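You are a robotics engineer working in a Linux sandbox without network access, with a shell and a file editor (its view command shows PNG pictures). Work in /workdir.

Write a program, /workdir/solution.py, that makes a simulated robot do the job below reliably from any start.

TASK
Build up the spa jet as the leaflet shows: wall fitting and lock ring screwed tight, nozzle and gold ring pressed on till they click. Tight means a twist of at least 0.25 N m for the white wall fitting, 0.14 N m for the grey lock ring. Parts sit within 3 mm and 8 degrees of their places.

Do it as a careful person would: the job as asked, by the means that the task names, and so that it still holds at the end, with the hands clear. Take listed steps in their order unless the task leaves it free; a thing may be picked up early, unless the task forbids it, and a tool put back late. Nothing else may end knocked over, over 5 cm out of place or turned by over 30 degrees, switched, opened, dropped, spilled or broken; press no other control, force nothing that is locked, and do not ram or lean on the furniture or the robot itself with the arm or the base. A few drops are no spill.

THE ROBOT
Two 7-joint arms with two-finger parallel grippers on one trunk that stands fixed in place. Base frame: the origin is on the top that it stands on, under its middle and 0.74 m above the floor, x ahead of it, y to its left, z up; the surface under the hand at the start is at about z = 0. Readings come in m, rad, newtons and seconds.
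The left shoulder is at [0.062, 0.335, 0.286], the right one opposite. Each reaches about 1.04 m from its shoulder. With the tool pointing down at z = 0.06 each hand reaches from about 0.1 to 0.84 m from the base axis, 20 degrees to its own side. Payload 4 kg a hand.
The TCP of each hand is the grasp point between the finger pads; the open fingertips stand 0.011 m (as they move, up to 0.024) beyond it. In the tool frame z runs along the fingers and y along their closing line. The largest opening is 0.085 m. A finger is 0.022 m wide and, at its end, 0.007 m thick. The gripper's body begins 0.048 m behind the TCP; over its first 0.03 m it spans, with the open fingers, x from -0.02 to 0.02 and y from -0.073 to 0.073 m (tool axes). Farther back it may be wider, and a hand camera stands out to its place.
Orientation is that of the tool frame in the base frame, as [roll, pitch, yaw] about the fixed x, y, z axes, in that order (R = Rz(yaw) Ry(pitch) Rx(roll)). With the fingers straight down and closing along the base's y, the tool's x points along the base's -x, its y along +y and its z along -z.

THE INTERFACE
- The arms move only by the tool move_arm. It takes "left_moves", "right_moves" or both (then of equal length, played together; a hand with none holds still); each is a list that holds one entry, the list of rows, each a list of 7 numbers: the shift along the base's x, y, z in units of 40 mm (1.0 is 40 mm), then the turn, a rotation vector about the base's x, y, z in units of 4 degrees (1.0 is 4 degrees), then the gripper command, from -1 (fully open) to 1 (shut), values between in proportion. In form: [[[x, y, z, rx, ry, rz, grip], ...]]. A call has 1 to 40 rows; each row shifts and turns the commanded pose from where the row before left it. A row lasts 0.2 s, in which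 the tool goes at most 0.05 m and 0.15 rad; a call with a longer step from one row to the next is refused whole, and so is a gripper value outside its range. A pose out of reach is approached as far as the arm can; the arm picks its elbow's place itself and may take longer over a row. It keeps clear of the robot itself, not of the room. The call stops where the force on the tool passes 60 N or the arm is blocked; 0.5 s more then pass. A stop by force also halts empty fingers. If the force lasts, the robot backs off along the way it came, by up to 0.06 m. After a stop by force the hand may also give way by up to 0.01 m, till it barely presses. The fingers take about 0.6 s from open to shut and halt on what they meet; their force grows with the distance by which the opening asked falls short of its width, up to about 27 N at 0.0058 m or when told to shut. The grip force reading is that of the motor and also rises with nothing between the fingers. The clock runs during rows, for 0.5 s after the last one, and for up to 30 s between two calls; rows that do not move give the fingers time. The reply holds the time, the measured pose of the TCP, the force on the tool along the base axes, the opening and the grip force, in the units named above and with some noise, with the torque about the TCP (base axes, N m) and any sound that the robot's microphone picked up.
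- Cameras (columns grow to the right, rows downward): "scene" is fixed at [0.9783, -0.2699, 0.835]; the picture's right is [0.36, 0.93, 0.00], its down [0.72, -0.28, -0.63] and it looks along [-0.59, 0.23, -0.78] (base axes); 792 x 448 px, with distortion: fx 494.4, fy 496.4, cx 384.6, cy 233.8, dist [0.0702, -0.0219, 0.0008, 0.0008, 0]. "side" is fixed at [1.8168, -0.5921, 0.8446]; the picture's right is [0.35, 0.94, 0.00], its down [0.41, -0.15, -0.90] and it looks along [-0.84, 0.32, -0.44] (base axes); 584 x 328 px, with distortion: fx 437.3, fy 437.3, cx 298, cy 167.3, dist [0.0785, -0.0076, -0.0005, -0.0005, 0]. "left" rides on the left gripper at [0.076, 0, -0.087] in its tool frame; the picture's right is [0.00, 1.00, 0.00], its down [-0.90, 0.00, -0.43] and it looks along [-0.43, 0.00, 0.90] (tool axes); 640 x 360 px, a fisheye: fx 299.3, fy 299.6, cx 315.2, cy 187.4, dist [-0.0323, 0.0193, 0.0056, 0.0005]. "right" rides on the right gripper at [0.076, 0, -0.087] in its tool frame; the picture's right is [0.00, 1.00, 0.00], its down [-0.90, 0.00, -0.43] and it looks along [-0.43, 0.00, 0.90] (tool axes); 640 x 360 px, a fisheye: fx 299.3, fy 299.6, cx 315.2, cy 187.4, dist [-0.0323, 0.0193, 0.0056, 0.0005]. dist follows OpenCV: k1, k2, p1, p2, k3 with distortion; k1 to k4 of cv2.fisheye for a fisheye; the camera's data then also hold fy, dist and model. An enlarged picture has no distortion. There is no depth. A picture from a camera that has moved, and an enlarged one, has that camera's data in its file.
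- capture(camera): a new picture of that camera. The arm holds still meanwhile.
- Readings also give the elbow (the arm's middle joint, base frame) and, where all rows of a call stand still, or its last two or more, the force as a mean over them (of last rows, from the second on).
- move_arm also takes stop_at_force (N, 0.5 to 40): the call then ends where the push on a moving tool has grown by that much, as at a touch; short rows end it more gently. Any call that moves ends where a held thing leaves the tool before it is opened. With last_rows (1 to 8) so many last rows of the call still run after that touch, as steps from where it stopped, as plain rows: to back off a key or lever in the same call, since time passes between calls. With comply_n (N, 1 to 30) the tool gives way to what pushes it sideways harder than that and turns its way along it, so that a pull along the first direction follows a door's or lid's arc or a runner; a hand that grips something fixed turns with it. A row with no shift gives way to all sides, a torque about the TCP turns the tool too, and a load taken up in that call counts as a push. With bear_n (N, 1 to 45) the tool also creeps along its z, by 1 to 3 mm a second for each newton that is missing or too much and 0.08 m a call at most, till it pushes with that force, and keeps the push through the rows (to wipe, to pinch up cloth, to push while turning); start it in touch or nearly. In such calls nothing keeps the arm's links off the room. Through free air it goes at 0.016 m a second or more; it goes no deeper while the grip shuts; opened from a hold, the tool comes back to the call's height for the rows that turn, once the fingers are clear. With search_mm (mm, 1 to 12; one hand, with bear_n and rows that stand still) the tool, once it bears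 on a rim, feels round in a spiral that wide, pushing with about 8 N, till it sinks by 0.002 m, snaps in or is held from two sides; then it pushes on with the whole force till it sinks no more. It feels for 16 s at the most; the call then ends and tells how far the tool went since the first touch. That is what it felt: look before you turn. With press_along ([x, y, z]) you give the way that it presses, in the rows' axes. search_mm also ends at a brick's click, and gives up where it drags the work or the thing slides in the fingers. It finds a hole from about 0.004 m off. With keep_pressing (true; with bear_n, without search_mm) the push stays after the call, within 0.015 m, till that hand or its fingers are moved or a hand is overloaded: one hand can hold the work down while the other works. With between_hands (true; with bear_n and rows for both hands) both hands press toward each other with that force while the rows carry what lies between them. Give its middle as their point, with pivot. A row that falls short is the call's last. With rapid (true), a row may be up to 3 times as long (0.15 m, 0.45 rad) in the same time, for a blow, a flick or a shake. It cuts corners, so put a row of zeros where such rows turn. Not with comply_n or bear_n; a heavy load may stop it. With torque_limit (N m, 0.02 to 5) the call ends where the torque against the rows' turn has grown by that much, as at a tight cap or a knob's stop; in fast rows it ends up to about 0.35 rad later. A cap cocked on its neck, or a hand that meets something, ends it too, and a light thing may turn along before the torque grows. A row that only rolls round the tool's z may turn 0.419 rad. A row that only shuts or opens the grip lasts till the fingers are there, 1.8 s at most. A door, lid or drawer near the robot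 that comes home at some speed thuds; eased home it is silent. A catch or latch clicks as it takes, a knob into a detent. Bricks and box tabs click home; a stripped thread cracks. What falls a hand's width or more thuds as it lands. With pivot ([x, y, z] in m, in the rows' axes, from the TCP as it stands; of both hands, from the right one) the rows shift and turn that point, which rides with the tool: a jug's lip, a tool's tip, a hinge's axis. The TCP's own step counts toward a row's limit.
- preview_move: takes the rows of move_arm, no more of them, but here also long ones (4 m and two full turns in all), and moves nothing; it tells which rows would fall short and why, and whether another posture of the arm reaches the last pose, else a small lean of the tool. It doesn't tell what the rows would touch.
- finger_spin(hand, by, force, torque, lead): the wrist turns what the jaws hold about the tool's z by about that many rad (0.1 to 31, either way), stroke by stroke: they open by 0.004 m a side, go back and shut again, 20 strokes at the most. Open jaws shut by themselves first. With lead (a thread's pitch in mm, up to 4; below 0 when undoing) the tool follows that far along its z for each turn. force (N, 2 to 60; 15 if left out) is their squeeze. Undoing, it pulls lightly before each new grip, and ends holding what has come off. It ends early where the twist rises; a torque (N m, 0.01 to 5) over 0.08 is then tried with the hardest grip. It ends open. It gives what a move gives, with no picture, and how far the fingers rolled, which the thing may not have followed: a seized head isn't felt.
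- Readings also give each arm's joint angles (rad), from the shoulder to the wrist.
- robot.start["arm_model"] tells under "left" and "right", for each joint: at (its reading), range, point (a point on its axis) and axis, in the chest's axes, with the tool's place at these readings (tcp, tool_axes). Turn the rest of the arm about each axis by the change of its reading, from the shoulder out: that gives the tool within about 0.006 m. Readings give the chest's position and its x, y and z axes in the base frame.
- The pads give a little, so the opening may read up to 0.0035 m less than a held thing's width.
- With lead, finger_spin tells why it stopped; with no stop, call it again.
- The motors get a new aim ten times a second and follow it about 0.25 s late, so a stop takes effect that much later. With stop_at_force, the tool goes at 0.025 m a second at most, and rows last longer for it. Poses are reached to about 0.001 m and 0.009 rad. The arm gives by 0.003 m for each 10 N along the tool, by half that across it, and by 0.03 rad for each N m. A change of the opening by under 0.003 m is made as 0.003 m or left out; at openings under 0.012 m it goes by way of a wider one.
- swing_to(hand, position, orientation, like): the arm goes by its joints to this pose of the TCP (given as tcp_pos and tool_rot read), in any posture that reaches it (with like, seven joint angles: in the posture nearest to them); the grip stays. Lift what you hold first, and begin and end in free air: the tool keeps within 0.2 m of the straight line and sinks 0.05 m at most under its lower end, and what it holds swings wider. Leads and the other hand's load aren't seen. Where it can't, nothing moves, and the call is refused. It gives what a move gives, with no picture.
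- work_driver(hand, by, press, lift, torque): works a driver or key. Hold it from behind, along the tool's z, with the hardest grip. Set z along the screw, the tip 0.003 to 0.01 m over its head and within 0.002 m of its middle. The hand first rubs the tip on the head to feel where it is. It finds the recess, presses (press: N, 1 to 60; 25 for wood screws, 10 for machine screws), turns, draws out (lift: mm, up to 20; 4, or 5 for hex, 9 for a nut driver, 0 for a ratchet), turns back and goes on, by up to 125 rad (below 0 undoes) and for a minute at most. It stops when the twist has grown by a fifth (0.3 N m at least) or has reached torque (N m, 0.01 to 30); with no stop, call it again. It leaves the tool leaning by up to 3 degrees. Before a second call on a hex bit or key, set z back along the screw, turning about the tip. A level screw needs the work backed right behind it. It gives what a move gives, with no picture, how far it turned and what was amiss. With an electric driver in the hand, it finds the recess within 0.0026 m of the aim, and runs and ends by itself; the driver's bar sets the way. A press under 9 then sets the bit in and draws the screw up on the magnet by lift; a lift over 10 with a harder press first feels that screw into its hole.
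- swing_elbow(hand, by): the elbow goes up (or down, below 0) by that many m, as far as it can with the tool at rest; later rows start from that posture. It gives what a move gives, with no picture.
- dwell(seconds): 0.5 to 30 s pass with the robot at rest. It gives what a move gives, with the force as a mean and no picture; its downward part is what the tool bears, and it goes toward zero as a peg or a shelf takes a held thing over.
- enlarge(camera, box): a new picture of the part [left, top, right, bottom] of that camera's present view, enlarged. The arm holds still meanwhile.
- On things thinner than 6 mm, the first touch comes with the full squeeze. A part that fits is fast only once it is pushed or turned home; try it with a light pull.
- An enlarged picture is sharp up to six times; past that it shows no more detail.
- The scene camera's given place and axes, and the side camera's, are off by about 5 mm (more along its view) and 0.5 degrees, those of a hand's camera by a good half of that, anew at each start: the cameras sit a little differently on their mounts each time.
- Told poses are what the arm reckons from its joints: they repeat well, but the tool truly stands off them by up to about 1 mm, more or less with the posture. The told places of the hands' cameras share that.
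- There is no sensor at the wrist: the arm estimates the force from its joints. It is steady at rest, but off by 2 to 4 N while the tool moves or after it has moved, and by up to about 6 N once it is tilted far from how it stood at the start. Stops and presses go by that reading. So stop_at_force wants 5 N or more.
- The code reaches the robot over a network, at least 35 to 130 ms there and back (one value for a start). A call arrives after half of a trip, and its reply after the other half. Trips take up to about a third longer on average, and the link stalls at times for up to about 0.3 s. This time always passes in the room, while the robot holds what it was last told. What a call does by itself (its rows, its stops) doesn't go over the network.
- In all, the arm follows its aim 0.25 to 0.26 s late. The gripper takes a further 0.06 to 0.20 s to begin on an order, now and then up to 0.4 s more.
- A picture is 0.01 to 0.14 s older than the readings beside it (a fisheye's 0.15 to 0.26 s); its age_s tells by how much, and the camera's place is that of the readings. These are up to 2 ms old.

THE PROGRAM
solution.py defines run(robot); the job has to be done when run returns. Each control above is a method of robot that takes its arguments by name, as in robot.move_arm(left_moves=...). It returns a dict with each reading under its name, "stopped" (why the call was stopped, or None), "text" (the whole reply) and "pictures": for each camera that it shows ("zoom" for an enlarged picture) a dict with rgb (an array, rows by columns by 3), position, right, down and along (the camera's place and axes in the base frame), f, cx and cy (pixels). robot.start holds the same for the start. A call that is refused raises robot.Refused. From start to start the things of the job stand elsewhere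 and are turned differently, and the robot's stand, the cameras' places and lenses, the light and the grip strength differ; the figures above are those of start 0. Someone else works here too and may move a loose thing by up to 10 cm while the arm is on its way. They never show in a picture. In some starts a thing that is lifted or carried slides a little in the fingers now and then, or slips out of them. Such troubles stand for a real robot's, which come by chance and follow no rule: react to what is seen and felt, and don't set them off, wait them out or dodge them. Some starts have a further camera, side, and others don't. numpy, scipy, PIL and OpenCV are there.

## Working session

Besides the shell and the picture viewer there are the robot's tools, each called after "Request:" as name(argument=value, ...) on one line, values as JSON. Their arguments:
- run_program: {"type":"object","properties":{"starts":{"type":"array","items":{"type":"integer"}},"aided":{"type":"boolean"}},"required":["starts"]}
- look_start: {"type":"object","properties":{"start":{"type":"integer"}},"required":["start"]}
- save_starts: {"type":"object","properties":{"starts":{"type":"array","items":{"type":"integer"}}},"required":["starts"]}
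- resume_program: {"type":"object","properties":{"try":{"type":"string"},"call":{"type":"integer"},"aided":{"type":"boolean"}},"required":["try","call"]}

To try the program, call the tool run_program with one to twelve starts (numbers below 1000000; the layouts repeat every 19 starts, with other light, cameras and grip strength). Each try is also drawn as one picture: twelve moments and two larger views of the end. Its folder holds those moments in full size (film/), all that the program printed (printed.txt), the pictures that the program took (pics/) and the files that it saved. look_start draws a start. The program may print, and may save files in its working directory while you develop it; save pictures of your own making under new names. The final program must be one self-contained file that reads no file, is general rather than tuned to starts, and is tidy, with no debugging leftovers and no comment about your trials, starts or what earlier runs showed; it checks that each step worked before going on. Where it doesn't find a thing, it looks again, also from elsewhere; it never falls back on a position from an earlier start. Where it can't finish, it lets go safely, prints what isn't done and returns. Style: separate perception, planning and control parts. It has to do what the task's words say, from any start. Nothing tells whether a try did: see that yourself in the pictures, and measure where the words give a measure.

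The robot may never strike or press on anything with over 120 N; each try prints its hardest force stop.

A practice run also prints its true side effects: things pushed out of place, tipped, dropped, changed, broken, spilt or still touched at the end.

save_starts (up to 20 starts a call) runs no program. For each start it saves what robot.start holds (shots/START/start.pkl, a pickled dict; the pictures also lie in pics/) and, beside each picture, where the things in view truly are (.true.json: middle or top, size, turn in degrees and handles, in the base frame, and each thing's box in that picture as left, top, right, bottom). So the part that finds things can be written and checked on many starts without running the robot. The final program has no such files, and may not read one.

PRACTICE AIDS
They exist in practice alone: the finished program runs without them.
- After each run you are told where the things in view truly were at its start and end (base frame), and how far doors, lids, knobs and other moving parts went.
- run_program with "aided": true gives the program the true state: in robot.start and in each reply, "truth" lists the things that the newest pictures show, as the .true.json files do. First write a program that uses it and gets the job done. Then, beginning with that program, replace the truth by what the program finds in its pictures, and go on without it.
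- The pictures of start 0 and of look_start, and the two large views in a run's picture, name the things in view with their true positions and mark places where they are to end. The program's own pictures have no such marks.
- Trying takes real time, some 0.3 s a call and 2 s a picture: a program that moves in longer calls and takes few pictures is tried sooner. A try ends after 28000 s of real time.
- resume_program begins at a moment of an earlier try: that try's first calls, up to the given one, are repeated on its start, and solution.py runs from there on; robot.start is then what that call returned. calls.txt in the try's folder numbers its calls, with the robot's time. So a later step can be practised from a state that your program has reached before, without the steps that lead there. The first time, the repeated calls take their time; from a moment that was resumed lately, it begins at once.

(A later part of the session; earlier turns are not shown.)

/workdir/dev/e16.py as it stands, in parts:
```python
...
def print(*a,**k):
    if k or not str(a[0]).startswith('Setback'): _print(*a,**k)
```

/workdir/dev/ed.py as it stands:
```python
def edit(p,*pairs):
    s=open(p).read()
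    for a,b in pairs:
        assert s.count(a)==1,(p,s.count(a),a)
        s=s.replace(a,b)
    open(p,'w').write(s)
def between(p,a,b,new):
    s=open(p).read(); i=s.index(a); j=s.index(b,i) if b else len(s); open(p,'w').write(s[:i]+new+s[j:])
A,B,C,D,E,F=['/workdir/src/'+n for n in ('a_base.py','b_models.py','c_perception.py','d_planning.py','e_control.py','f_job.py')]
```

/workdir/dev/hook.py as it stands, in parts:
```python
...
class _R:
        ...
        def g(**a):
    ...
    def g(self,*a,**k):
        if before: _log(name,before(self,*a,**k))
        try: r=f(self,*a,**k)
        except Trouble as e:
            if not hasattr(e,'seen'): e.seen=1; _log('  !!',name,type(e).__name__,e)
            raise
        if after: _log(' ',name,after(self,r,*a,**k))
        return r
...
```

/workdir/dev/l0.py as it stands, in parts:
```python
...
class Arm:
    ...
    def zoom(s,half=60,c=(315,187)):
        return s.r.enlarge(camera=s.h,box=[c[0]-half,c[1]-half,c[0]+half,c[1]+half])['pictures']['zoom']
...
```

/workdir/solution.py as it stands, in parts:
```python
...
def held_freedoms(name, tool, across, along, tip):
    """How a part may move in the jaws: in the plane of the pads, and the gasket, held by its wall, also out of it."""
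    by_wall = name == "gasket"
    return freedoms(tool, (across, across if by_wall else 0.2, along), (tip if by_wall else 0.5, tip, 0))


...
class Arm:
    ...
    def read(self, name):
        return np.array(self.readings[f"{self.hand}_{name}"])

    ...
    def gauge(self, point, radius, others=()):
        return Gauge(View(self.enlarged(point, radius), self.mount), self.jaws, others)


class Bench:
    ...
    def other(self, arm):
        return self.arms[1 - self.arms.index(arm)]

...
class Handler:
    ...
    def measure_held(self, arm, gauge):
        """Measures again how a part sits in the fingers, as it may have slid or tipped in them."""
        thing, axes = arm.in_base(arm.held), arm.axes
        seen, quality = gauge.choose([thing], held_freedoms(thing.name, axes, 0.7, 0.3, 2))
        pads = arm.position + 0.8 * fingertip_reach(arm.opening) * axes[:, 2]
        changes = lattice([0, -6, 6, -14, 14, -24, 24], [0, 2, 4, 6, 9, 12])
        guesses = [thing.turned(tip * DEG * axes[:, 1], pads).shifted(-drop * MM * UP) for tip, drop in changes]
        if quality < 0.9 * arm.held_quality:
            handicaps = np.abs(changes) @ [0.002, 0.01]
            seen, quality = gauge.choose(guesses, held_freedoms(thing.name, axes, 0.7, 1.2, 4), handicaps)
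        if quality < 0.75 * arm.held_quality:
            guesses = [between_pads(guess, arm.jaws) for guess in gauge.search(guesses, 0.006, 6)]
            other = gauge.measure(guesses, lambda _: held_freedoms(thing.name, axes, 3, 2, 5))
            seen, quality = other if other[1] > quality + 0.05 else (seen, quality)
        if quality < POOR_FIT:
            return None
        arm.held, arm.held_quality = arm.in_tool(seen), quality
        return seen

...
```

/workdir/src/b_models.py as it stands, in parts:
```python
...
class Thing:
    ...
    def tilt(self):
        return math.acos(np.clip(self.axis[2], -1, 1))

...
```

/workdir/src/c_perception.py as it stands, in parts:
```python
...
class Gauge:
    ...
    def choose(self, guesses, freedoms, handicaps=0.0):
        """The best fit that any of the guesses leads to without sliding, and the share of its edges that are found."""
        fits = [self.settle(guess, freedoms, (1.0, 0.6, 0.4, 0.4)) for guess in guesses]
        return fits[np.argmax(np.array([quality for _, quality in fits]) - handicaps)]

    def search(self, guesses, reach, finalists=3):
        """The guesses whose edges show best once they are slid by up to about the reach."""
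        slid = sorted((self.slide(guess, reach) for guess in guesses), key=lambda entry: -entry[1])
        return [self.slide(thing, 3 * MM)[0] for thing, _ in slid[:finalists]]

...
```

```bash
cd /workdir && sed -n '/=== eyeball/,/=== lock/p' runs/075_start533/log.txt | cut -c1-200; echo; sed -n '/=== gasket/,/=== fitting/p' runs/075_start557/log.txt | cut -c1-200
```

```text
 471.9 #254 add =========== eyeball
 475.0 #255   hover right [240.0 -137.5] 0.075 yaw180 lean0
 475.0 #257    measure g42/47 eyeball foot[241.2 -135.8 0.3] tilt0.0 err[0.2 0.2 0.3] ttilt0 q0.94
 492.1 #265    measure g43/48 eyeball foot[241.3 -137.0 0.6] tilt0.0 err[0.3 -1.0 0.6] ttilt0 q0.96
 497.1 #269    measure g44/49 eyeball foot[241.1 -136.9 0.3] tilt0.0 err[0.1 -0.9 0.3] ttilt0 q0.92
 499.4 #272    measure g45/50 eyeball foot[241.4 -136.3 0.3] tilt1.1 err[0.2 -0.6 0.3] ttilt1 q0.96
 501.4 #273   pick left yaw105 lean0 w14.1 held[-0.3 0.1 54.3] lean_up-0.5
 504.5 #275    choose1 g46/51 eyeball foot[284.1 0.2 131.3] tilt0.9 err[-0.1 -1.0 0.3] ttilt1 q0.85 moved [0.1 -0.0 -0.1]
 504.5 #275    choose42 g46/52 eyeball foot[282.7 2.8 129.5] tilt2.3 err[-1.1 1.0 -1.5] ttilt1 q0.87 moved [-1.3 2.6 -2.0]
 504.5 #275    choose9 g46/53 seat foot[284.7 -0.5 94.3] tilt0.0 err[-0.3 -0.5 -0.7] ttilt0 q0.93 moved [0.6 -0.5 -0.7]
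 509.2 #277   feel_down touch=True foot[284.3 0.1 105.3]
 510.9 #279    choose1 g47/54 eyeball foot[284.7 -1.3 130.4] tilt1.0 err[-1.1 1.0 -1.6] ttilt3 q0.87 moved [-0.2 -0.1 0.2]
 510.9 #279    choose9 g47/55 seat foot[284.6 -0.6 94.6] tilt0.0 err[-0.4 0.4 -0.4] ttilt0 q0.92 moved [-0.1 -0.1 0.2]
 515.0 #281   feel_down touch=True foot[284.3 0.3 105.5]
 516.6 #283    choose1 g48/56 eyeball foot[285.4 -0.9 130.7] tilt1.0 err[-0.2 1.2 -1.3] ttilt2 q0.90 moved [0.1 -0.1 0.2]
 516.6 #283    choose9 g48/57 seat foot[285.1 -0.2 94.4] tilt0.0 err[0.1 0.8 -0.6] ttilt0 q0.93 moved [0.5 0.4 -0.1]
 521.9 #286   feel_down touch=True foot[284.1 0.5 105.5]
 523.5 #287   !! insert Trouble the eyeball won't go in
 529.3 #291    choose1 g49/58 eyeball foot[139.4 -110.9 30.2] tilt1.1 err[-0.4 0.5 -0.8] ttilt2 q0.77 moved [0.1 -1.0 0.4]
 529.3 #291    choose42 g49/59 eyeball foot[139.5 -111.3 30.9] tilt0.9 err[-0.4 0.0 -0.1] ttilt2 q0.88 moved [0.2 -1.5 1.2]
 534.0 #293   feel_down touch=True foot[140.3 -109.9 -0.2]
 542.1 #299   set_down [141.0 -109.3 113.9] yaw90 lean-1
 542.1 #299 add =========== eyeball
 545.7 #301   hover left [140.3 -110.0] 0.075 yaw90 lean-0
 545.7 #303    measure g50/60 eyeball foot[140.8 -111.1 0.4] tilt0.0 err[-0.2 -1.1 0.4] ttilt0 q0.96
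 550.0 #306    measure g51/61 eyeball foot[140.3 -111.0 0.6] tilt0.0 err[-0.7 -1.0 0.6] ttilt0 q0.94
 553.0 #309    measure g52/62 eyeball foot[140.7 -111.4 0.5] tilt0.0 err[-0.3 -1.4 0.5] ttilt0 q0.94
 555.2 #312    measure g53/63 eyeball foot[140.7 -110.8 0.3] tilt0.8 err[-0.5 -1.0 0.3] ttilt1 q0.93
 557.3 #313   pick left yaw90 lean0 w14.1 held[-0.6 0.3 54.7] lean_up-0.7
 561.8 #316    choose1 g54/64 eyeball foot[285.3 -1.5 131.2] tilt0.5 err[0.3 -0.4 0.2] ttilt1 q0.93 moved [0.1 -0.1 0.1]
 561.8 #316    choose9 g54/65 seat foot[283.6 0.5 94.9] tilt0.0 err[0.6 -0.5 -0.1] ttilt0 q0.95 moved [-1.5 0.7 0.4]
 566.5 #318   feel_down touch=True foot[283.3 -0.1 101.9]
 566.5 #318   insert axis[283.6 0.5 -0.1] q[ 0.3  0.6 -1.1  1.9  0.7  1.  -0. ]
 577.9 #327    choose7 g55/66 eyeball foot[284.1 0.3 102.2] tilt0.7 err[-0.1 -0.8 1.2] ttilt1 q0.95 moved [0.5 -0.2 1.3]
 577.9 #327   look_on_body left eyeball foot[284.1 0.3 102.2] tilt0.7 err[-0.1 -0.8 1.2] ttilt1
 577.9 #327 add =========== lock

 223.2 #137 add =========== gasket
 230.1 #140   hover right [291.9 290.9] 0.075 yaw-60 lean-0
 230.1 #142    measure g22/23 gasket foot[292.1 297.8 7.9] tilt0.0 err[-0.9 -0.2 -0.6] ttilt0 q0.90
 230.1 #142    measure g22/24 gasket foot[293.4 296.4 0.8] tilt0.0 err[0.4 -1.6 -7.7] ttilt0 q0.49
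 235.1 #145    measure g23/25 gasket foot[292.8 297.9 8.1] tilt0.0 err[-0.2 -0.1 -0.4] ttilt0 q0.95
 239.9 #149   feel_down touch=False tips7.9
 239.9 #150    measure g24/26 gasket foot[293.0 297.7 7.8] tilt0.0 err[0.0 0.7 0.3] ttilt0 q0.96
 242.0 #153    measure g25/27 gasket foot[292.9 297.7 8.0] tilt0.2 err[-0.0 0.7 -0.5] ttilt0 q0.95
 243.7 #154   pick right yaw0 lean0 w8.4 held[-0.2 24.7 24.1] lean_up0.5
 248.0 #157    choose1 g26/28 gasket foot[283.6 0.1 106.6] tilt0.0 err[-0.4 0.1 0.1] ttilt0 q0.88 moved [-0.2 0.1 -0.3]
 248.0 #157    choose9 g26/29 body foot[283.8 0.3 -0.1] tilt0.0 q0.69 moved [0.4 0.3 -0.4]
 251.6 #159   feel_down touch=True foot[284.1 0.2 87.0]
 251.6 #159   insert axis[283.8 0.3 -0.1] q[ 0.3  0.6 -0.9  2.   0.7  0.8  1.6]
 262.2 #168    choose7 g27/30 gasket foot[284.3 0.4 82.9] tilt0.6 err[-0.7 3.4 -2.6] ttilt4 q0.43 moved [0.5 0.1 -1.0]
 262.2 #168    measure g27/31 gasket foot[284.5 -2.8 85.6] tilt3.5 err[-0.5 0.1 0.1] ttilt4 q0.96
 262.2 #168   look_on_body right gasket foot[284.5 -2.8 85.6] tilt3.5 err[-0.5 0.1 0.1] ttilt4
 262.2 #168   !! add Trouble the gasket does not sit in its place
 262.2 #168 add =========== gasket
 265.8 #170    choose7 g28/32 gasket foot[284.1 0.3 82.9] tilt0.1 err[-0.9 3.4 -2.6] ttilt4 q0.46 moved [0.3 0.1 -1.0]
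 265.8 #170    measure g28/33 gasket foot[284.1 -2.8 85.8] tilt3.5 err[-0.8 0.1 0.3] ttilt4 q0.95
 265.8 #170   look_on_body right gasket foot[284.1 -2.8 85.8] tilt3.5 err[-0.8 0.1 0.3] ttilt4
 304.9 #201    choose7 g29/34 gasket foot[283.6 0.2 83.9] tilt0.1 err[-0.3 0.2 -0.6] ttilt0 q0.91 moved [-0.1 -0.1 -0.0]
 304.9 #201   look_on_body right gasket foot[283.6 0.2 83.9] tilt0.1 err[-0.3 0.2 -0.6] ttilt0
 304.9 #201 add =========== fitting
```

```bash
cd /workdir && cat > dev/refit.py <<'EOF'
import glob,re,numpy as np
rows=[]
pat=re.compile(r'choose(\d+) g(\d+)/\d+ (\w+) foot\[.*?\] tilt(\S+) err\[(.*?)\] ttilt(\d+) q(\S+) moved \[(.*?)\]')
for f in sorted(glob.glob('runs/0[4-7]*/log.txt')):
    prev=None
    for l in open(f):
        m=pat.search(l)
        if not m: prev=None; continue
        if m[1]=='42' and prev and prev[2]==m[2]:
            e0,e1=(np.array(x[5].split(),float) for x in(prev,m))
            rows.append((float(m[7])-float(prev[7]),float(prev[7]),np.linalg.norm(e0),np.linalg.norm(e1),abs(float(prev[4])-float(prev[6])),abs(float(m[4])-float(m[6])),m[3],f.split('/')[1]))
        prev=m if m[1]=='1' else None
print(len(rows))
for lo,hi in((-1,0.005),(0.005,0.025),(0.025,0.045),(0.045,0.075),(0.075,0.15),(0.15,1)):
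    r=np.array([x[:6] for x in rows if lo<=x[0]<hi])
    if len(r): print(lo,hi,len(r),'err first/wide',r[:,2:4].mean(0).round(2),'max',r[:,2:4].max(0).round(1),'tilt',r[:,4:6].mean(0).round(1),'wide better/worse by>0.7',(r[:,2]-r[:,3]>0.7).sum(),(r[:,3]-r[:,2]>0.7).sum())
for x in rows:
    if x[0]<0.075 and abs(x[2]-x[3])>0.7: print(np.round(x[:6],2),x[6:])
EOF
python3 dev/refit.py
```

```text
95
-1 0.005 15 err first/wide [1.56 1.79] max [8.  8.5] tilt [0.8 0.9] wide better/worse by>0.7 0 2
0.005 0.025 15 err first/wide [1.69 1.92] max [7.9 8.2] tilt [1.  1.1] wide better/worse by>0.7 0 2
0.025 0.045 3 err first/wide [1.46 1.24] max [2.2 1.7] tilt [0.2 0.3] wide better/worse by>0.7 1 0
0.045 0.075 6 err first/wide [5.78 5.99] max [22.5 21.7] tilt [2.1 7.8] wide better/worse by>0.7 1 1
0.075 0.15 22 err first/wide [2.2  2.86] max [11.1 10.3] tilt [5.5 7.8] wide better/worse by>0.7 2 10
0.15 1 34 err first/wide [2.41 1.78] max [14.   4.4] tilt [1.6 2.9] wide better/worse by>0.7 12 8
[ 0.07  0.62  1.69  3.52  0.8  12.3 ] ('nozzle', '044_start301')
[ 0.06  0.38 22.52 21.73  1.2   5.2 ] ('gasket', '044_start301')
[0.03 0.74 2.19 1.03 0.4  0.4 ] ('lock', '044_start301')
[-0.05  0.8   1.78  3.11  1.6   1.  ] ('lock', '044_start301')
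[0.   0.88 0.81 2.11 0.8  2.8 ] ('eyeball', '048_start419')
[0.02 0.8  1.73 2.66 3.1  3.  ] ('nozzle', '052_start416')
[0.02 0.85 1.05 2.11 0.1  1.3 ] ('eyeball', '075_start533')
```

```bash
cd /workdir && python3 - <<'EOF'
exec(open('dev/ed.py').read())
edit(F,('''            seen, quality = gauge.choose(guesses, held_freedoms(thing.name, axes, 0.7, 1.2, 4), handicaps)
''','''            other = gauge.choose(guesses, held_freedoms(thing.name, axes, 0.7, 1.2, 4), handicaps)
            seen, quality = other if other[1] > quality + 0.03 else (seen, quality)
'''))
EOF
./build.sh; awk 'length>120' solution.py | wc -l; grep -n -i -E "truth|open\(|pickle|imwrite|debug|TODO|start [0-9]|trial|_log|earlier run" solution.py; grep -n "print(" solution.py; python3 - <<'EOF'
import ast,re
src=open('/workdir/solution.py').read(); t=ast.parse(src)
names=[n.name for n in ast.walk(t) if isinstance(n,(ast.FunctionDef,ast.ClassDef))]
for n in t.body:
    if isinstance(n,ast.Assign):
        for x in n.targets: names+=[e.id for e in ast.walk(x) if isinstance(e,ast.Name)]
    if isinstance(n,(ast.Import,ast.ImportFrom)): names+=[a.asname or a.name for a in n.names]
print('unused:',[n for n in set(names) if len(re.findall(r'\b'+n+r'\b',src))<2 and not n.startswith('__')])
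EOF
cat src/a_base.py; sed -n 1,205p src/b_models.py
```

```text
0
581:def in_the_open(scene, step):
1774:        starts = in_the_open(scene, 0.008)
2317:                print(f"Setback: {trouble}")
2349:                print(trouble)
2351:        print("Not done: " + ", ".join(missing) if missing else "The spa jet is built up.")
2359:        print(f"Giving up: {trouble}")
unused: []
"""Builds up the spa jet: nozzle, gasket, wall fitting, ball seat, eyeball, lock ring, gold ring.

The file has five parts: the models of things and tool, perception, planning, control, and the job.
Lengths are in metres and angles in radians, in the robot's base frame unless a name says otherwise.
A tool pose is (x, y, z, yaw, lean): the jaws' closing line is always level, yaw is the heading of
the hand's camera, and lean tips the fingers from straight down toward that heading.
"""
import contextlib
import copy
import math
from dataclasses import dataclass, field, replace

import cv2
import numpy as np
from scipy.optimize import least_squares
from scipy.spatial.transform import Rotation

MM = 0.001
DEG = math.pi / 180
UP = np.array([0.0, 0.0, 1.0])
HANDS = ("left", "right")

FULL_OPENING = 0.085
PAD_HALF_WIDTH = 0.011
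ARM_GIVE = 0.0007  # along the tool, for each newton
CAMERA_IN_TOOL = np.array([0.076, 0.0, -0.087])
CAMERA_AXES = np.array([[0.0, -0.902, -0.431], [1.0, 0.0, 0.0], [0.0, -0.431, 0.902]])


class Trouble(Exception):
    """A step did not work out."""


class OutOfReach(Trouble):
    """There is no safe route for a move."""


class Lost(Trouble):
    """A thing can't be found, so that trying again is of no use."""


def unit(vector):
    return np.asarray(vector, float) / np.linalg.norm(vector)


def heading(angle):
    return np.array([math.cos(angle), math.sin(angle), 0.0])


def wrap(angle):
    return (angle + math.pi) % (2 * math.pi) - math.pi


def turn(rotation_vector):
    return Rotation.from_rotvec(rotation_vector).as_matrix()


def ring(radius, height, count):
    angles = (np.arange(count) + 0.5) * 2 * math.pi / count
    return np.column_stack([radius * np.cos(angles), radius * np.sin(angles), np.full(count, height)])


def lattice(*values):
    """All combinations of the values, one to a row."""
    return np.stack(np.meshgrid(*values, indexing="ij"), -1).reshape(-1, len(values))


def tool_axes(yaw, lean):
    """The tool's x, y and z as the columns of a matrix (or of many, for arrays of angles)."""
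    cy, sy, cl, sl = np.broadcast_arrays(np.cos(yaw), np.sin(yaw), np.cos(lean), np.sin(lean))
    x = np.stack([-cy * cl, -sy * cl, -sl], -1)
    y = np.stack([-sy, cy, 0 * cy], -1)
    z = np.stack([cy * sl, sy * sl, -cl], -1)
    return np.stack([x, y, z], -1)


def pose_at(point, yaw, lean, in_tool=(0, 0, 0)):
    """The tool pose that puts a point of the tool frame at a point of the base frame."""
    return np.array([*(np.asarray(point) - tool_axes(yaw, lean) @ in_tool), yaw, lean])


def shifted(pose, shift):
    return np.array([*(pose[:3] + shift), *pose[3:]])


def backed_off(pose, distance):
    return shifted(pose, -distance * tool_axes(*pose[3:])[:, 2])


def fingertip_reach(opening):
    """How far the fingertips stand beyond the TCP: they swing forward as the jaws close."""
    return math.sqrt(0.057 ** 2 - (opening / 2 - 0.0052) ** 2) - 0.0326


def tips_at(point, yaw, opening):
    """The pose, pointing straight down, with a point midway between the fingertips."""
    return pose_at(point, yaw, 0, [0, 0, fingertip_reach(opening)])


# ======================================================================================
# Models of the things
# ======================================================================================

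TABLE, RED, BLUE, GOLD, WOOD, WHITE, GREY, BLACK, HIDDEN = range(9)


class Shape:
    """A turned part. Its outline is (radius, height) in mm, from the foot up the outside and down the inside."""
    CELL = 0.2 * MM
    SPACING = 1.5 * MM

    def __init__(self, outline, colours=(), tilts=(0,), plain_below=-1):
        self.outline = np.array(outline, float) * MM
        self.radius, self.height = self.outline.max(0)
        self.colours, self.tilts = colours, np.array(tilts) * DEG
        solid = np.zeros((int(self.height / self.CELL) + 5, int(self.radius / self.CELL) + 5), np.uint8)
        cv2.fillPoly(solid, [np.round(self.outline / self.CELL).astype(np.int32) + [0, 2]], 1)
        self.solid = cv2.erode(solid, np.ones((3, 3), np.uint8)).astype(bool)
        sides = np.roll(self.outline, -1, 0) - self.outline
        lengths, slopes = np.linalg.norm(sides, axis=1), np.arctan2(sides[:, 1], sides[:, 0])
        faces = np.array([[*(corner + share * side), *side[::-1] * [1, -1] / length]
                          for corner, side, length in zip(self.outline, sides, lengths)
                          for share in np.arange(0.5, max(1, length / self.SPACING)) * min(1, self.SPACING / length)])
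        self.faces = faces[(np.abs(faces[:, 2]) > 0.05) & (faces[:, 1] > plain_below * MM)]
        sharp = (np.abs(wrap(slopes - np.roll(slopes, 1))) > 20 * DEG) & (self.outline[:, 1] > plain_below * MM)
        self.creases = np.vstack([ring(radius, height, math.ceil(2 * math.pi * radius / self.SPACING))
                                  for radius, height in self.outline[sharp]])

    def contains(self, points):
        rows = np.clip((points[..., 2] / self.CELL + 2.5).astype(int), 0, len(self.solid) - 1)
        columns = np.minimum((np.hypot(points[..., 0], points[..., 1]) / self.CELL + 0.5).astype(int),
                             self.solid.shape[1] - 1)
        return self.solid[rows, columns]

    def edges(self, eye):
        """Points on the creases and on the silhouette as seen from an eye, and the edges' directions there."""
        radius, height, outward, upward = self.faces.T
        cosine = (radius - upward * (eye[2] - height) / outward) / max(math.hypot(*eye[:2]), 1e-6)
        grazing = np.abs(cosine) < 1
        angles = math.atan2(eye[1], eye[0]) + np.outer([1, -1], np.arccos(cosine[grazing])).ravel()
        faces = np.tile(self.faces[grazing], (2, 1))
        radial = np.column_stack([np.cos(angles), np.sin(angles), 0 * angles])
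        points, normals = (radial * faces[:, [index]] + UP * faces[:, [index + 1]] for index in (0, 2))
        directions = np.vstack([np.cross(UP, self.creases), np.cross(normals, eye - points)])
        return np.vstack([self.creases, points]), directions

    def mirror_edges(self, eye, up):
        """Points where a shiny part stops mirroring the table that it lies on, and the edges' directions there."""
        radial = ring(1.0, 0.0, 180)
        points, normals = (radial * self.faces[:, index, None, None] + UP * self.faces[:, index + 1, None, None]
                           for index in (0, 2))
        rays = (eye - points) / np.linalg.norm(eye - points, axis=2, keepdims=True)
        facing = (normals * rays).sum(2)
        skyward = 2 * facing * (normals @ up) - rays @ up > -0.03
        edge = (skyward != np.roll(skyward, 1, 1)) & (facing > 0)
        points, normals, rays, facing = points[edge], normals[edge], rays[edge], facing[edge]
        directions = np.cross(normals, (normals @ up)[:, None] * rays + facing[:, None] * up)
        directions[np.abs(normals[:, 2]) < 0.01] = UP
        return points, directions

    def foot_level(self, tilt):
        """How high the middle of the foot is over what the part rests on."""
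        return (self.outline[:, 0] * math.sin(tilt) - self.outline[:, 1] * math.cos(tilt)).max()


BALL_HEIGHT = 16.8
BALL = [(12.5 * math.sin(angle), BALL_HEIGHT - 12.5 * math.cos(angle)) for angle in np.linspace(34, 146, 13) * DEG]
SHAPES = {
    "body": Shape([(6.1, 55), (22, 55), (22, 79), (29, 79), (29, 84), (22.2, 84), (22.2, 86), (21.2, 87), (19.7, 87),
                   (18.8, 86.2), (18.8, 66), (7.6, 66), (6.1, 64.4)], plain_below=60),
    "nozzle": Shape([(3, 0), (4.7, 0), (5.8, 1), (5.8, 11.2), (8.2, 11.2), (8.2, 17.2), (6, 17.2), (6, 33.2), (5.2, 34),
                     (3, 34)], (BLUE,), (90, 0, 180)),
    "gasket": Shape([(23.4, 0), (29, 0), (29, 5), (23.4, 5), (22.6, 4.1), (22.6, 0.9)], (BLACK, GREY)),
    "fitting": Shape([(14.4, 0), (17.4, 0), (18.6, 1.1), (18.6, 14.8), (28.2, 14.8), (28.2, 20.8), (20.6, 20.8),
                      (20.6, 33.7), (19.6, 34.8), (17.2, 34.8), (16.4, 33.8), (16.4, 20.8), (9.4, 20.8), (9.4, 14.6),
                      (14.4, 14.6)], (WHITE,), (0, 180, 55, 121)),
    "seat": Shape([(7.7, 0), (15.3, 0), (16.05, 0.9), (16.05, 18), (12.8, 18), (7.7, 13)], (RED,), (0, 180, 90)),
    "eyeball": Shape([(4.4, 0), (5.9, 0), (6.9, 1), *BALL, (6.9, 41), (5.9, 42), (4.4, 42)],
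                     (WHITE, GREY, BLACK, WOOD, GOLD), (0, 103, 180, 68)),
    "lock": Shape([(22.2, 0), (24.8, 0), (25, 29.2), (11, 29.2), (21, 15.6), (21.2, 0.6)], (GREY,), (0, 180, 90)),
    "gold": Shape([(25.5, 0), (28.9, 0), (28.75, 11.9), (27.6, 15.1), (15, 18.2), (12.6, 16.9), (12.6, 11.6),
                   (25.5, 11.6)], (GOLD,), (0, 180, 90)),
}
FLANGE_HEIGHT = 0.084
# Boxes as half length, half width and height.
BOARD, BLOCK, REST = (0.085, 0.05, 0.012), (0.07, 0.03, 0.015), (0.04, 0.018, 0.008)
# Pipes as half length, radius and height of the top. The air pipe runs beside the water pipe, on the body's left.
WATER_PIPE, AIR_PIPE = (0.071, 0.018, 0.05), (0.051, 0.011, 0.06)
AIR_PIPE_OFFSET = 0.027
PARTS = ("nozzle", "gasket", "fitting", "seat", "eyeball", "lock", "gold")
# The height of each part's foot in the finished jet.
HOMES = {"body": 0.0, "nozzle": 0.055, "gasket": 0.084, "fitting": 0.0737, "seat": 0.095, "eyeball": 0.101,
         "lock": 0.0972, "gold": 0.1151}


@dataclass
class Thing:
    """Where a part is: the middle of its foot, the direction from its foot to its top, and how sure that is."""
    name: str
    foot: np.ndarray
    axis: np.ndarray = field(default_factory=UP.copy)
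    doubt: float = 0.0

    @property
    def shape(self):
        return SHAPES[self.name]

    @property
    def middle(self):
        return self.at(self.shape.height / 2)

    @property
    def tilt(self):
        return math.acos(np.clip(self.axis[2], -1, 1))

    @property
    def top(self):
        return self.foot[2] + self.shape.foot_level(math.pi - self.tilt)

    @property
    def bottom(self):
        return self.foot[2] - self.shape.foot_level(self.tilt)

    @property
    def direction(self):
        """The heading that its top is tilted toward."""
        return math.atan2(self.axis[1], self.axis[0])

    @property
    def resting_tilt(self):
        """The nearest of the tilts that it can rest with."""
        return self.shape.tilts[np.abs(self.shape.tilts - self.tilt).argmin()]

    @property
    def is_askew(self):
        return abs(self.tilt - self.resting_tilt) > 12 * DEG

    @property
    def spread(self):
        """The radius about its middle that it may take up on the table."""
        return math.hypot(self.shape.radius, math.sin(self.tilt) * self.shape.height / 2) + self.doubt

    @property
    def balls(self):
        """Points round it, as small balls."""
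        outline = cv2.convexHull(np.float32(self.shape.outline))[:, 0]
        points = np.vstack([ring(radius, height, 8) for radius, height in outline[:: len(outline) // 5 + 1]])
        return np.column_stack([self.foot + points @ self.axes.T, np.full(len(points), 0.0005)])

    @property
    def axes(self):
        across = unit(np.cross(self.axis, np.eye(3)[np.abs(self.axis).argmin()]))
        return np.column_stack([across, np.cross(self.axis, across), self.axis])

    def at(self, height):
        return self.foot + height * self.axis

    def moved(self, rotation, shift):
        return Thing(self.name, rotation @ self.foot + shift, rotation @ self.axis, self.doubt)

    def shifted(self, shift):
        return self.moved(np.eye(3), shift)

    def turned(self, rotation_vector, pivot):
        rotation = turn(rotation_vector)
        return self.moved(rotation, pivot - rotation @ pivot)


def resting(name, middle, tilt=0.0, direction=0.0, level=0.0):
    """A part that rests with its middle over a point, its top tilted toward a direction."""
    shape, axis = SHAPES[name], math.sin(tilt) * heading(direction) + math.cos(tilt) * UP
    return Thing(name, np.array([*(middle[:2] - axis[:2] * shape.height / 2), level + shape.foot_level(tilt)]), axis)


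def at_home(name, body_axis=0.0):
    return Thing(name, body_axis + HOMES[name] * UP)


def gap_to_solid(balls, *beyond):
    """The gap between balls and a solid, from how far their middles lie beyond it along square directions."""
    return np.linalg.norm(np.maximum(beyond, 0), axis=0) + np.minimum(np.max(beyond, axis=0), 0) - balls[..., 3]


def offsets_from(place, balls):
    """Where balls are in the frame of a place (x, y, yaw): along it, and across it."""
    return ((balls[..., :2] - place[:2]) @ heading(place[2] + angle)[:2] for angle in (0, math.pi / 2))


def gap_to_box(balls, place, half_length, half_width, height):
    along, across = offsets_from(place, balls)
    return gap_to_solid(balls, np.abs(along) - half_length, np.abs(across) - half_width, balls[..., 2] - height)


def gap_to_pipe(balls, place, half_length, radius, top):
    along, across = offsets_from(place, balls)
    return gap_to_solid(balls, np.abs(along) - half_length, np.hypot(across, balls[..., 2] - top + radius) - radius)


def gap_to_cylinder(balls, centre, radius, height):
    off_axis = np.hypot(balls[..., 0] - centre[0], balls[..., 1] - centre[1])
    return gap_to_solid(balls, off_axis - radius, balls[..., 2] - height)
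```

```bash
cd /workdir && grep -n "^ *#" solution.py | grep -v "=====" | cut -c1-170
```

```text
101:# Models of the things
185:# Boxes as half length, half width and height.
187:# Pipes as half length, radius and height of the top. The air pipe runs beside the water pipe, on the body's left.
191:# The height of each part's foot in the finished jet.
377:# Perception
380:# Each kind of surface as the logarithm of red/green, blue/green and green, less the green table's.
461:# ---- Finding things by their colours -------------------------------------------------
747:# ---- Measuring things by their edges -------------------------------------------------
945:# Planning
1221:# ---- Grasps and set-downs ------------------------------------------------------------
1223:# For each part: its width in the jaws, the height of its waist, and that of the fingertips when it is fitted.
1229:# The tilts, in degrees, that a part can be set down with on its way to standing upright.
1428:# Control
1724:# The job
2094:# For each part: the height of its foot below which it has gone in, and the part on the body
2095:# that shows best past it while it is held over the body.
2100:# The parts that are screwed on: the twist that they get, and how far over their feet the fingertips then are.
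2101:# The twists are well over those asked for, since the arm only estimates them.
2104:# The parts that snap in, and the opening at which the fingertips stand on their tops.
```

Request:
run_program(starts=[601,602,603,604,605,606,607,608,609,610,611,612])

```text
start 601: the program ran to its end; ended at 716 s after 376 calls; force stops 0; side effects: none; picture: runs/076_start601/film.png
truly, at the start (base frame, m): black gasket middle [0.167, -0.046, 0.011], turned -28.0 degrees; red ball seat middle [0.798, -0.011, 0.009], turned -94.0 degrees; silver eyeball middle [0.362, -0.124, 0.021], turned -141.0 degrees; blue nozzle middle [0.198, -0.23, 0.009], turned -58.0 degrees; white wall fitting middle [0.217, 0.095, 0.018], turned -106.0 degrees; grey lock ring middle [0.72, -0.084, 0.015], turned -158.0 degrees; gold face ring middle [0.618, 0.075, 0.009], turned -73.0 degrees; spa jet leaflet middle [0.532, 0.286, 0.133], turned 12.0 degrees; jet parts block middle [0.31, -0.016, 0.008], turned 0.0 degrees
truly, at the end (base frame, m): black gasket middle [0.501, -0.016, 0.087], turned -29.0 degrees; red ball seat middle [0.501, -0.016, 0.104], turned -37.0 degrees; silver eyeball middle [0.501, -0.016, 0.122], turned -141.0 degrees; blue nozzle middle [0.5, -0.016, 0.072], turned 119.0 degrees; white wall fitting middle [0.5, -0.016, 0.091], turned -116.0 degrees; grey lock ring middle [0.5, -0.016, 0.112], turned -157.0 degrees; gold face ring middle [0.5, -0.016, 0.124], turned -74.0 degrees
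The spa jet is built up.

start 602: the program ran to its end; ended at 779 s after 377 calls; force stops 0; side effects: none; picture: runs/076_start602/film.png
truly, at the start (base frame, m): black gasket middle [0.248, 0.278, 0.011], turned -91.0 degrees; red ball seat middle [0.375, -0.39, 0.009], turned -44.0 degrees; silver eyeball middle [0.214, 0.08, 0.021], turned 15.0 degrees; blue nozzle middle [0.441, -0.09, 0.009], turned 139.0 degrees; white wall fitting middle [0.465, 0.229, 0.018], turned -148.0 degrees; grey lock ring middle [0.363, -0.264, 0.015], turned -6.0 degrees; gold face ring middle [0.253, -0.214, 0.009], turned -117.0 degrees; spa jet leaflet middle [0.619, -0.053, 0.133], turned -91.0 degrees; gasket rest middle [0.248, 0.278, 0.004], turned -91.0 degrees; jet parts block middle [0.334, 0.14, 0.008], turned -90.0 degrees
truly, at the end (base frame, m): black gasket middle [0.334, -0.05, 0.086], turned -90.0 degrees; red ball seat middle [0.334, -0.05, 0.104], turned -46.0 degrees; silver eyeball middle [0.334, -0.051, 0.122], turned 15.0 degrees; blue nozzle middle [0.334, -0.05, 0.073], turned -53.0 degrees; white wall fitting middle [0.334, -0.05, 0.091], turned -149.0 degrees; grey lock ring middle [0.334, -0.05, 0.112], turned -5.0 degrees; gold face ring middle [0.334, -0.05, 0.124], turned -118.0 degrees
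Setback: the fitting has been moved
The spa jet is built up.

start 603: the program ran to its end; ended at 727 s after 387 calls; force stops 0; side effects: none; picture: runs/076_start603/film.png
truly, at the start (base frame, m): black gasket middle [0.296, -0.171, 0.011], turned -26.0 degrees; red ball seat middle [0.752, 0.113, 0.009], turned 98.0 degrees; silver eyeball middle [0.577, 0.107, 0.021], turned 133.0 degrees; blue nozzle middle [0.308, -0.01, 0.009], turned 1.0 degrees; white wall fitting middle [0.549, -0.128, 0.018], turned 119.0 degrees; grey lock ring middle [0.868, -0.123, 0.015], turned -153.0 degrees; gold face ring middle [0.691, -0.165, 0.009], turned 30.0 degrees; spa jet leaflet middle [0.586, 0.261, 0.133], turned -4.0 degrees; jet parts block middle [0.41, -0.016, 0.008], turned 0.0 degrees; gasket rest middle [0.296, -0.171, 0.004], turned -26.0 degrees
truly, at the end (base frame, m): black gasket middle [0.6, -0.017, 0.086], turned -27.0 degrees; red ball seat middle [0.6, -0.016, 0.104], turned 99.0 degrees; silver eyeball middle [0.6, -0.016, 0.122], turned 132.0 degrees; blue nozzle middle [0.6, -0.016, 0.072], turned -150.0 degrees; white wall fitting middle [0.6, -0.016, 0.091], turned 108.0 degrees; grey lock ring middle [0.6, -0.016, 0.112], turned -127.0 degrees; gold face ring middle [0.6, -0.016, 0.124], turned 30.0 degrees
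The spa jet is built up.

start 604: the program ran to its end; ended at 778 s after 414 calls; force stops 0; side effects: none; picture: runs/076_start604/film.png
truly, at the start (base frame, m): black gasket middle [0.304, 0.251, 0.011], turned -84.0 degrees; red ball seat middle [0.378, -0.437, 0.009], turned 32.0 degrees; silver eyeball middle [0.229, 0.25, 0.021], turned -113.0 degrees; blue nozzle middle [0.433, -0.071, 0.009], turned 63.0 degrees; white wall fitting middle [0.185, 0.182, 0.018], turned 171.0 degrees; grey lock ring middle [0.22, -0.214, 0.015], turned 159.0 degrees; gold face ring middle [0.419, -0.28, 0.009], turned 53.0 degrees; spa jet leaflet middle [0.622, 0.015, 0.133], turned -74.0 degrees; jet parts block middle [0.334, 0.14, 0.008], turned -90.0 degrees; gasket rest middle [0.304, 0.251, 0.004], turned -84.0 degrees
truly, at the end (base frame, m): black gasket middle [0.334, -0.049, 0.086], turned -90.0 degrees; red ball seat middle [0.334, -0.049, 0.104], turned 42.0 degrees; silver eyeball middle [0.334, -0.049, 0.122], turned -113.0 degrees; white wall fitting middle [0.334, -0.05, 0.091], turned 159.0 degrees; grey lock ring middle [0.334, -0.05, 0.112], turned 161.0 degrees; gold face ring middle [0.334, -0.05, 0.124], turned 50.0 degrees
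The spa jet is built up.

start 605: the program ran to its end; ended at 808 s after 430 calls; force stops 0; side effects: none; picture: runs/076_start605/film.png
truly, at the start (base frame, m): black gasket middle [0.28, -0.003, 0.011], turned -5.0 degrees; red ball seat middle [0.978, 0.06, 0.009], turned 103.0 degrees; silver eyeball middle [0.299, -0.178, 0.021], turned 68.0 degrees; blue nozzle middle [0.623, 0.071, 0.009], turned -107.0 degrees; white wall fitting middle [0.568, -0.192, 0.018], turned 1.0 degrees; grey lock ring middle [0.51, 0.077, 0.015], turned 45.0 degrees; gold face ring middle [0.906, 0.044, 0.009], turned 164.0 degrees; spa jet leaflet middle [0.611, 0.239, 0.133], turned 2.0 degrees; jet parts block middle [0.41, -0.016, 0.008], turned 0.0 degrees; gasket rest middle [0.28, -0.003, 0.004], turned -5.0 degrees
truly, at the end (base frame, m): black gasket middle [0.601, -0.016, 0.086], turned -3.0 degrees; red ball seat middle [0.6, -0.016, 0.104], turned 131.0 degrees; silver eyeball middle [0.6, -0.016, 0.122], turned 70.0 degrees; blue nozzle middle [0.6, -0.016, 0.072], turned 80.0 degrees; white wall fitting middle [0.6, -0.016, 0.091], turned 3.0 degrees; grey lock ring middle [0.6, -0.016, 0.112], turned 42.0 degrees; gold face ring middle [0.6, -0.016, 0.124], turned -77.0 degrees
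The spa jet is built up.

start 606: the program ran to its end; ended at 708 s after 346 calls; force stops 0; side effects: none; picture: runs/076_start606/film.png
truly, at the start (base frame, m): black gasket middle [0.121, -0.051, 0.011], turned -10.0 degrees; red ball seat middle [0.704, 0.08, 0.009], turned 99.0 degrees; silver eyeball middle [0.46, 0.108, 0.021], turned -116.0 degrees; blue nozzle middle [0.127, 0.045, 0.009], turned -11.0 degrees; white wall fitting middle [0.41, -0.142, 0.018], turned -82.0 degrees; grey lock ring middle [0.761, -0.141, 0.015], turned -68.0 degrees; gold face ring middle [0.528, -0.221, 0.009], turned -155.0 degrees; spa jet leaflet middle [0.541, 0.265, 0.133], turned 1.0 degrees; jet parts block middle [0.26, -0.016, 0.008], turned 0.0 degrees
truly, at the end (base frame, m): black gasket middle [0.45, -0.016, 0.086], turned -12.0 degrees; red ball seat middle [0.45, -0.016, 0.104], turned 99.0 degrees; silver eyeball middle [0.45, -0.016, 0.122], turned -117.0 degrees; blue nozzle middle [0.451, -0.016, 0.072], turned 151.0 degrees; white wall fitting middle [0.45, -0.016, 0.091], turned -94.0 degrees; grey lock ring middle [0.45, -0.016, 0.112], turned -67.0 degrees; gold face ring middle [0.45, -0.016, 0.124], turned -156.0 degrees
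The spa jet is built up.

start 607: the program ran to its end; ended at 780 s after 381 calls; force stops 0; side effects: none; picture: runs/076_start607/film.png
truly, at the start (base frame, m): black gasket middle [0.204, 0.366, 0.011], turned -108.0 degrees; red ball seat middle [0.042, -0.148, 0.009], turned -141.0 degrees; silver eyeball middle [0.316, 0.318, 0.021], turned 78.0 degrees; blue nozzle middle [0.314, -0.051, 0.009], turned -31.0 degrees; white wall fitting middle [0.059, 0.121, 0.018], turned 58.0 degrees; grey lock ring middle [0.287, -0.118, 0.015], turned 102.0 degrees; gold face ring middle [0.204, -0.363, 0.009], turned 169.0 degrees; spa jet leaflet middle [0.514, -0.044, 0.133], turned -100.0 degrees; jet parts block middle [0.234, 0.24, 0.008], turned -90.0 degrees; gasket rest middle [0.204, 0.366, 0.004], turned -108.0 degrees
truly, at the end (base frame, m): black gasket middle [0.234, 0.05, 0.086], turned -106.0 degrees; red ball seat middle [0.235, 0.049, 0.104], turned -146.0 degrees; silver eyeball middle [0.235, 0.049, 0.122], turned 76.0 degrees; blue nozzle middle [0.234, 0.05, 0.072], turned 110.0 degrees; white wall fitting middle [0.234, 0.05, 0.091], turned 32.0 degrees; grey lock ring middle [0.234, 0.05, 0.112], turned 104.0 degrees; gold face ring middle [0.234, 0.05, 0.124], turned 167.0 degrees
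The spa jet is built up.

start 608: the program ran to its end; ended at 721 s after 368 calls; force stops 0; side effects: none; picture: runs/076_start608/film.png
truly, at the start (base frame, m): black gasket middle [0.157, -0.121, 0.011], turned 10.0 degrees; red ball seat middle [0.501, -0.16, 0.009], turned -139.0 degrees; silver eyeball middle [0.382, -0.119, 0.021], turned 43.0 degrees; blue nozzle middle [0.396, 0.126, 0.009], turned -115.0 degrees; white wall fitting middle [0.156, 0.074, 0.018], turned -98.0 degrees; grey lock ring middle [0.631, 0.025, 0.015], turned 102.0 degrees; gold face ring middle [0.726, -0.006, 0.009], turned 83.0 degrees; spa jet leaflet middle [0.498, 0.283, 0.133], turned 6.0 degrees; jet parts block middle [0.26, -0.016, 0.008], turned 0.0 degrees
truly, at the end (base frame, m): black gasket middle [0.45, -0.016, 0.087], turned 8.0 degrees; red ball seat middle [0.45, -0.016, 0.104], turned -137.0 degrees; silver eyeball middle [0.45, -0.016, 0.122], turned 44.0 degrees; blue nozzle middle [0.45, -0.016, 0.073], turned -82.0 degrees; white wall fitting middle [0.45, -0.016, 0.091], turned -109.0 degrees; grey lock ring middle [0.45, -0.016, 0.112], turned 103.0 degrees; gold face ring middle [0.45, -0.016, 0.124], turned 42.0 degrees
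The spa jet is built up.

start 609: the program ran to its end; ended at 810 s after 406 calls; force stops 0; side effects: none; picture: runs/076_start609/film.png
truly, at the start (base frame, m): black gasket middle [0.144, 0.258, 0.011], turned -96.0 degrees; red ball seat middle [0.396, 0.116, 0.009], turned 67.0 degrees; silver eyeball middle [0.241, -0.136, 0.021], turned -42.0 degrees; blue nozzle middle [0.462, 0.298, 0.009], turned -80.0 degrees; white wall fitting middle [0.339, 0.299, 0.018], turned 74.0 degrees; grey lock ring middle [0.311, -0.198, 0.015], turned 19.0 degrees; gold face ring middle [0.06, -0.217, 0.009], turned 84.0 degrees; spa jet leaflet middle [0.577, 0.01, 0.133], turned -103.0 degrees; jet parts block middle [0.284, 0.19, 0.008], turned -90.0 degrees; gasket rest middle [0.144, 0.258, 0.004], turned -96.0 degrees
truly, at the end (base frame, m): black gasket middle [0.284, -0.001, 0.086], turned -151.0 degrees; red ball seat middle [0.284, 0.0, 0.104], turned 75.0 degrees; silver eyeball middle [0.285, 0.0, 0.122], turned -44.0 degrees; blue nozzle middle [0.284, 0.0, 0.072], turned 35.0 degrees; white wall fitting middle [0.284, 0.0, 0.091], turned 63.0 degrees; grey lock ring middle [0.284, 0.0, 0.112], turned 21.0 degrees; gold face ring middle [0.284, 0.0, 0.124], turned 137.0 degrees
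Setback: there is no safe route
The spa jet is built up.

start 610: the program ran to its end; ended at 727 s after 361 calls; force stops 0; side effects: none; picture: runs/076_start610/film.png
truly, at the start (base frame, m): black gasket middle [0.174, 0.272, 0.011], turned -71.0 degrees; red ball seat middle [0.155, -0.025, 0.009], turned -178.0 degrees; silver eyeball middle [0.417, -0.054, 0.021], turned -28.0 degrees; blue nozzle middle [0.457, 0.334, 0.009], turned -151.0 degrees; white wall fitting middle [0.422, 0.098, 0.018], turned 12.0 degrees; grey lock ring middle [0.209, 0.038, 0.015], turned 86.0 degrees; gold face ring middle [0.362, -0.357, 0.009], turned 27.0 degrees; spa jet leaflet middle [0.607, 0.121, 0.133], turned -88.0 degrees; jet parts block middle [0.334, 0.24, 0.008], turned -90.0 degrees; gasket rest middle [0.174, 0.272, 0.004], turned -71.0 degrees
truly, at the end (base frame, m): black gasket middle [0.334, 0.05, 0.086], turned -71.0 degrees; red ball seat middle [0.334, 0.049, 0.104], turned -178.0 degrees; silver eyeball middle [0.334, 0.049, 0.122], turned -29.0 degrees; blue nozzle middle [0.334, 0.05, 0.072], turned 32.0 degrees; white wall fitting middle [0.334, 0.05, 0.091], turned 0.0 degrees; grey lock ring middle [0.334, 0.05, 0.112], turned 88.0 degrees; gold face ring middle [0.334, 0.05, 0.124], turned 26.0 degrees
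Setback: the eyeball has been moved
The spa jet is built up.

start 611: the program ran to its end; ended at 741 s after 367 calls; force stops 0; side effects: none; picture: runs/076_start611/film.png
truly, at the start (base frame, m): black gasket middle [0.203, 0.225, 0.011], turned -100.0 degrees; red ball seat middle [0.211, -0.15, 0.009], turned -6.0 degrees; silver eyeball middle [0.387, -0.195, 0.021], turned 89.0 degrees; blue nozzle middle [0.228, -0.072, 0.009], turned -9.0 degrees; white wall fitting middle [0.391, 0.291, 0.018], turned -56.0 degrees; grey lock ring middle [0.422, -0.018, 0.015], turned -49.0 degrees; gold face ring middle [0.328, -0.278, 0.009], turned 98.0 degrees; spa jet leaflet middle [0.627, -0.095, 0.133], turned -107.0 degrees; jet parts block middle [0.334, 0.14, 0.008], turned -90.0 degrees; gasket rest middle [0.203, 0.225, 0.004], turned -100.0 degrees
truly, at the end (base frame, m): black gasket middle [0.334, -0.05, 0.086], turned -102.0 degrees; red ball seat middle [0.333, -0.05, 0.104], turned -16.0 degrees; silver eyeball middle [0.333, -0.05, 0.122], turned 88.0 degrees; blue nozzle middle [0.334, -0.05, 0.072], turned 172.0 degrees; white wall fitting middle [0.334, -0.05, 0.091], turned -68.0 degrees; grey lock ring middle [0.334, -0.05, 0.112], turned -49.0 degrees; gold face ring middle [0.334, -0.05, 0.124], turned 97.0 degrees
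The spa jet is built up.

start 612: the program ran to its end; ended at 760 s after 370 calls; force stops 0; side effects: none; picture: runs/076_start612/film.png
truly, at the start (base frame, m): black gasket middle [0.26, -0.188, 0.011], turned -26.0 degrees; red ball seat middle [0.871, -0.02, 0.009], turned 150.0 degrees; silver eyeball middle [0.395, -0.14, 0.021], turned 23.0 degrees; blue nozzle middle [0.582, -0.132, 0.009], turned -120.0 degrees; white wall fitting middle [0.213, 0.089, 0.018], turned -62.0 degrees; grey lock ring middle [0.699, -0.035, 0.015], turned 65.0 degrees; gold face ring middle [0.665, -0.149, 0.009], turned -166.0 degrees; spa jet leaflet middle [0.512, 0.264, 0.133], turned 9.0 degrees; gasket rest middle [0.26, -0.188, 0.004], turned -26.0 degrees; jet parts block middle [0.31, -0.016, 0.008], turned 0.0 degrees
truly, at the end (base frame, m): black gasket middle [0.499, -0.016, 0.087], turned -29.0 degrees; red ball seat middle [0.5, -0.016, 0.104], turned 45.0 degrees; silver eyeball middle [0.5, -0.016, 0.122], turned 23.0 degrees; blue nozzle middle [0.5, -0.016, 0.072], turned 60.0 degrees; white wall fitting middle [0.5, -0.016, 0.091], turned -85.0 degrees; grey lock ring middle [0.5, -0.016, 0.112], turned 67.0 degrees; gold face ring middle [0.5, -0.016, 0.124], turned -165.0 degrees
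Setback: the fitting has been moved
The spa jet is built up.
```

```bash
cd /workdir && cmp solution.py runs/076_start601/solution.py && echo same && python3 - <<'EOF'
from PIL import Image, ImageDraw
import glob
ims=[]
for s in range(601,613):
    f=sorted(glob.glob(f'runs/076_start{s}/pics/*zoom.png'))[-1]
    im=Image.open(f).convert('RGB').resize((300,300)); ImageDraw.Draw(im).text((4,4),str(s),fill=(255,0,255)); ims.append(im)
W=Image.new('RGB',(1800,600))
for i,im in enumerate(ims): W.paste(im,(300*(i%6),300*(i//6)))
W.save('v/ends.png')
fs=sorted(glob.glob('runs/076_start604/pics/*zoom.png')); print(len(fs))
fs=fs[8:32]
W=Image.new('RGB',(1760,660))
for i,f in enumerate(fs):
    im=Image.open(f).convert('RGB').resize((220,220)); ImageDraw.Draw(im).text((4,4),f.split('/')[-1],fill=(255,0,255)); W.paste(im,(220*(i%8),220*(i//8)))
W.save('v/n604.png')
EOF
```

```text
same
64
```

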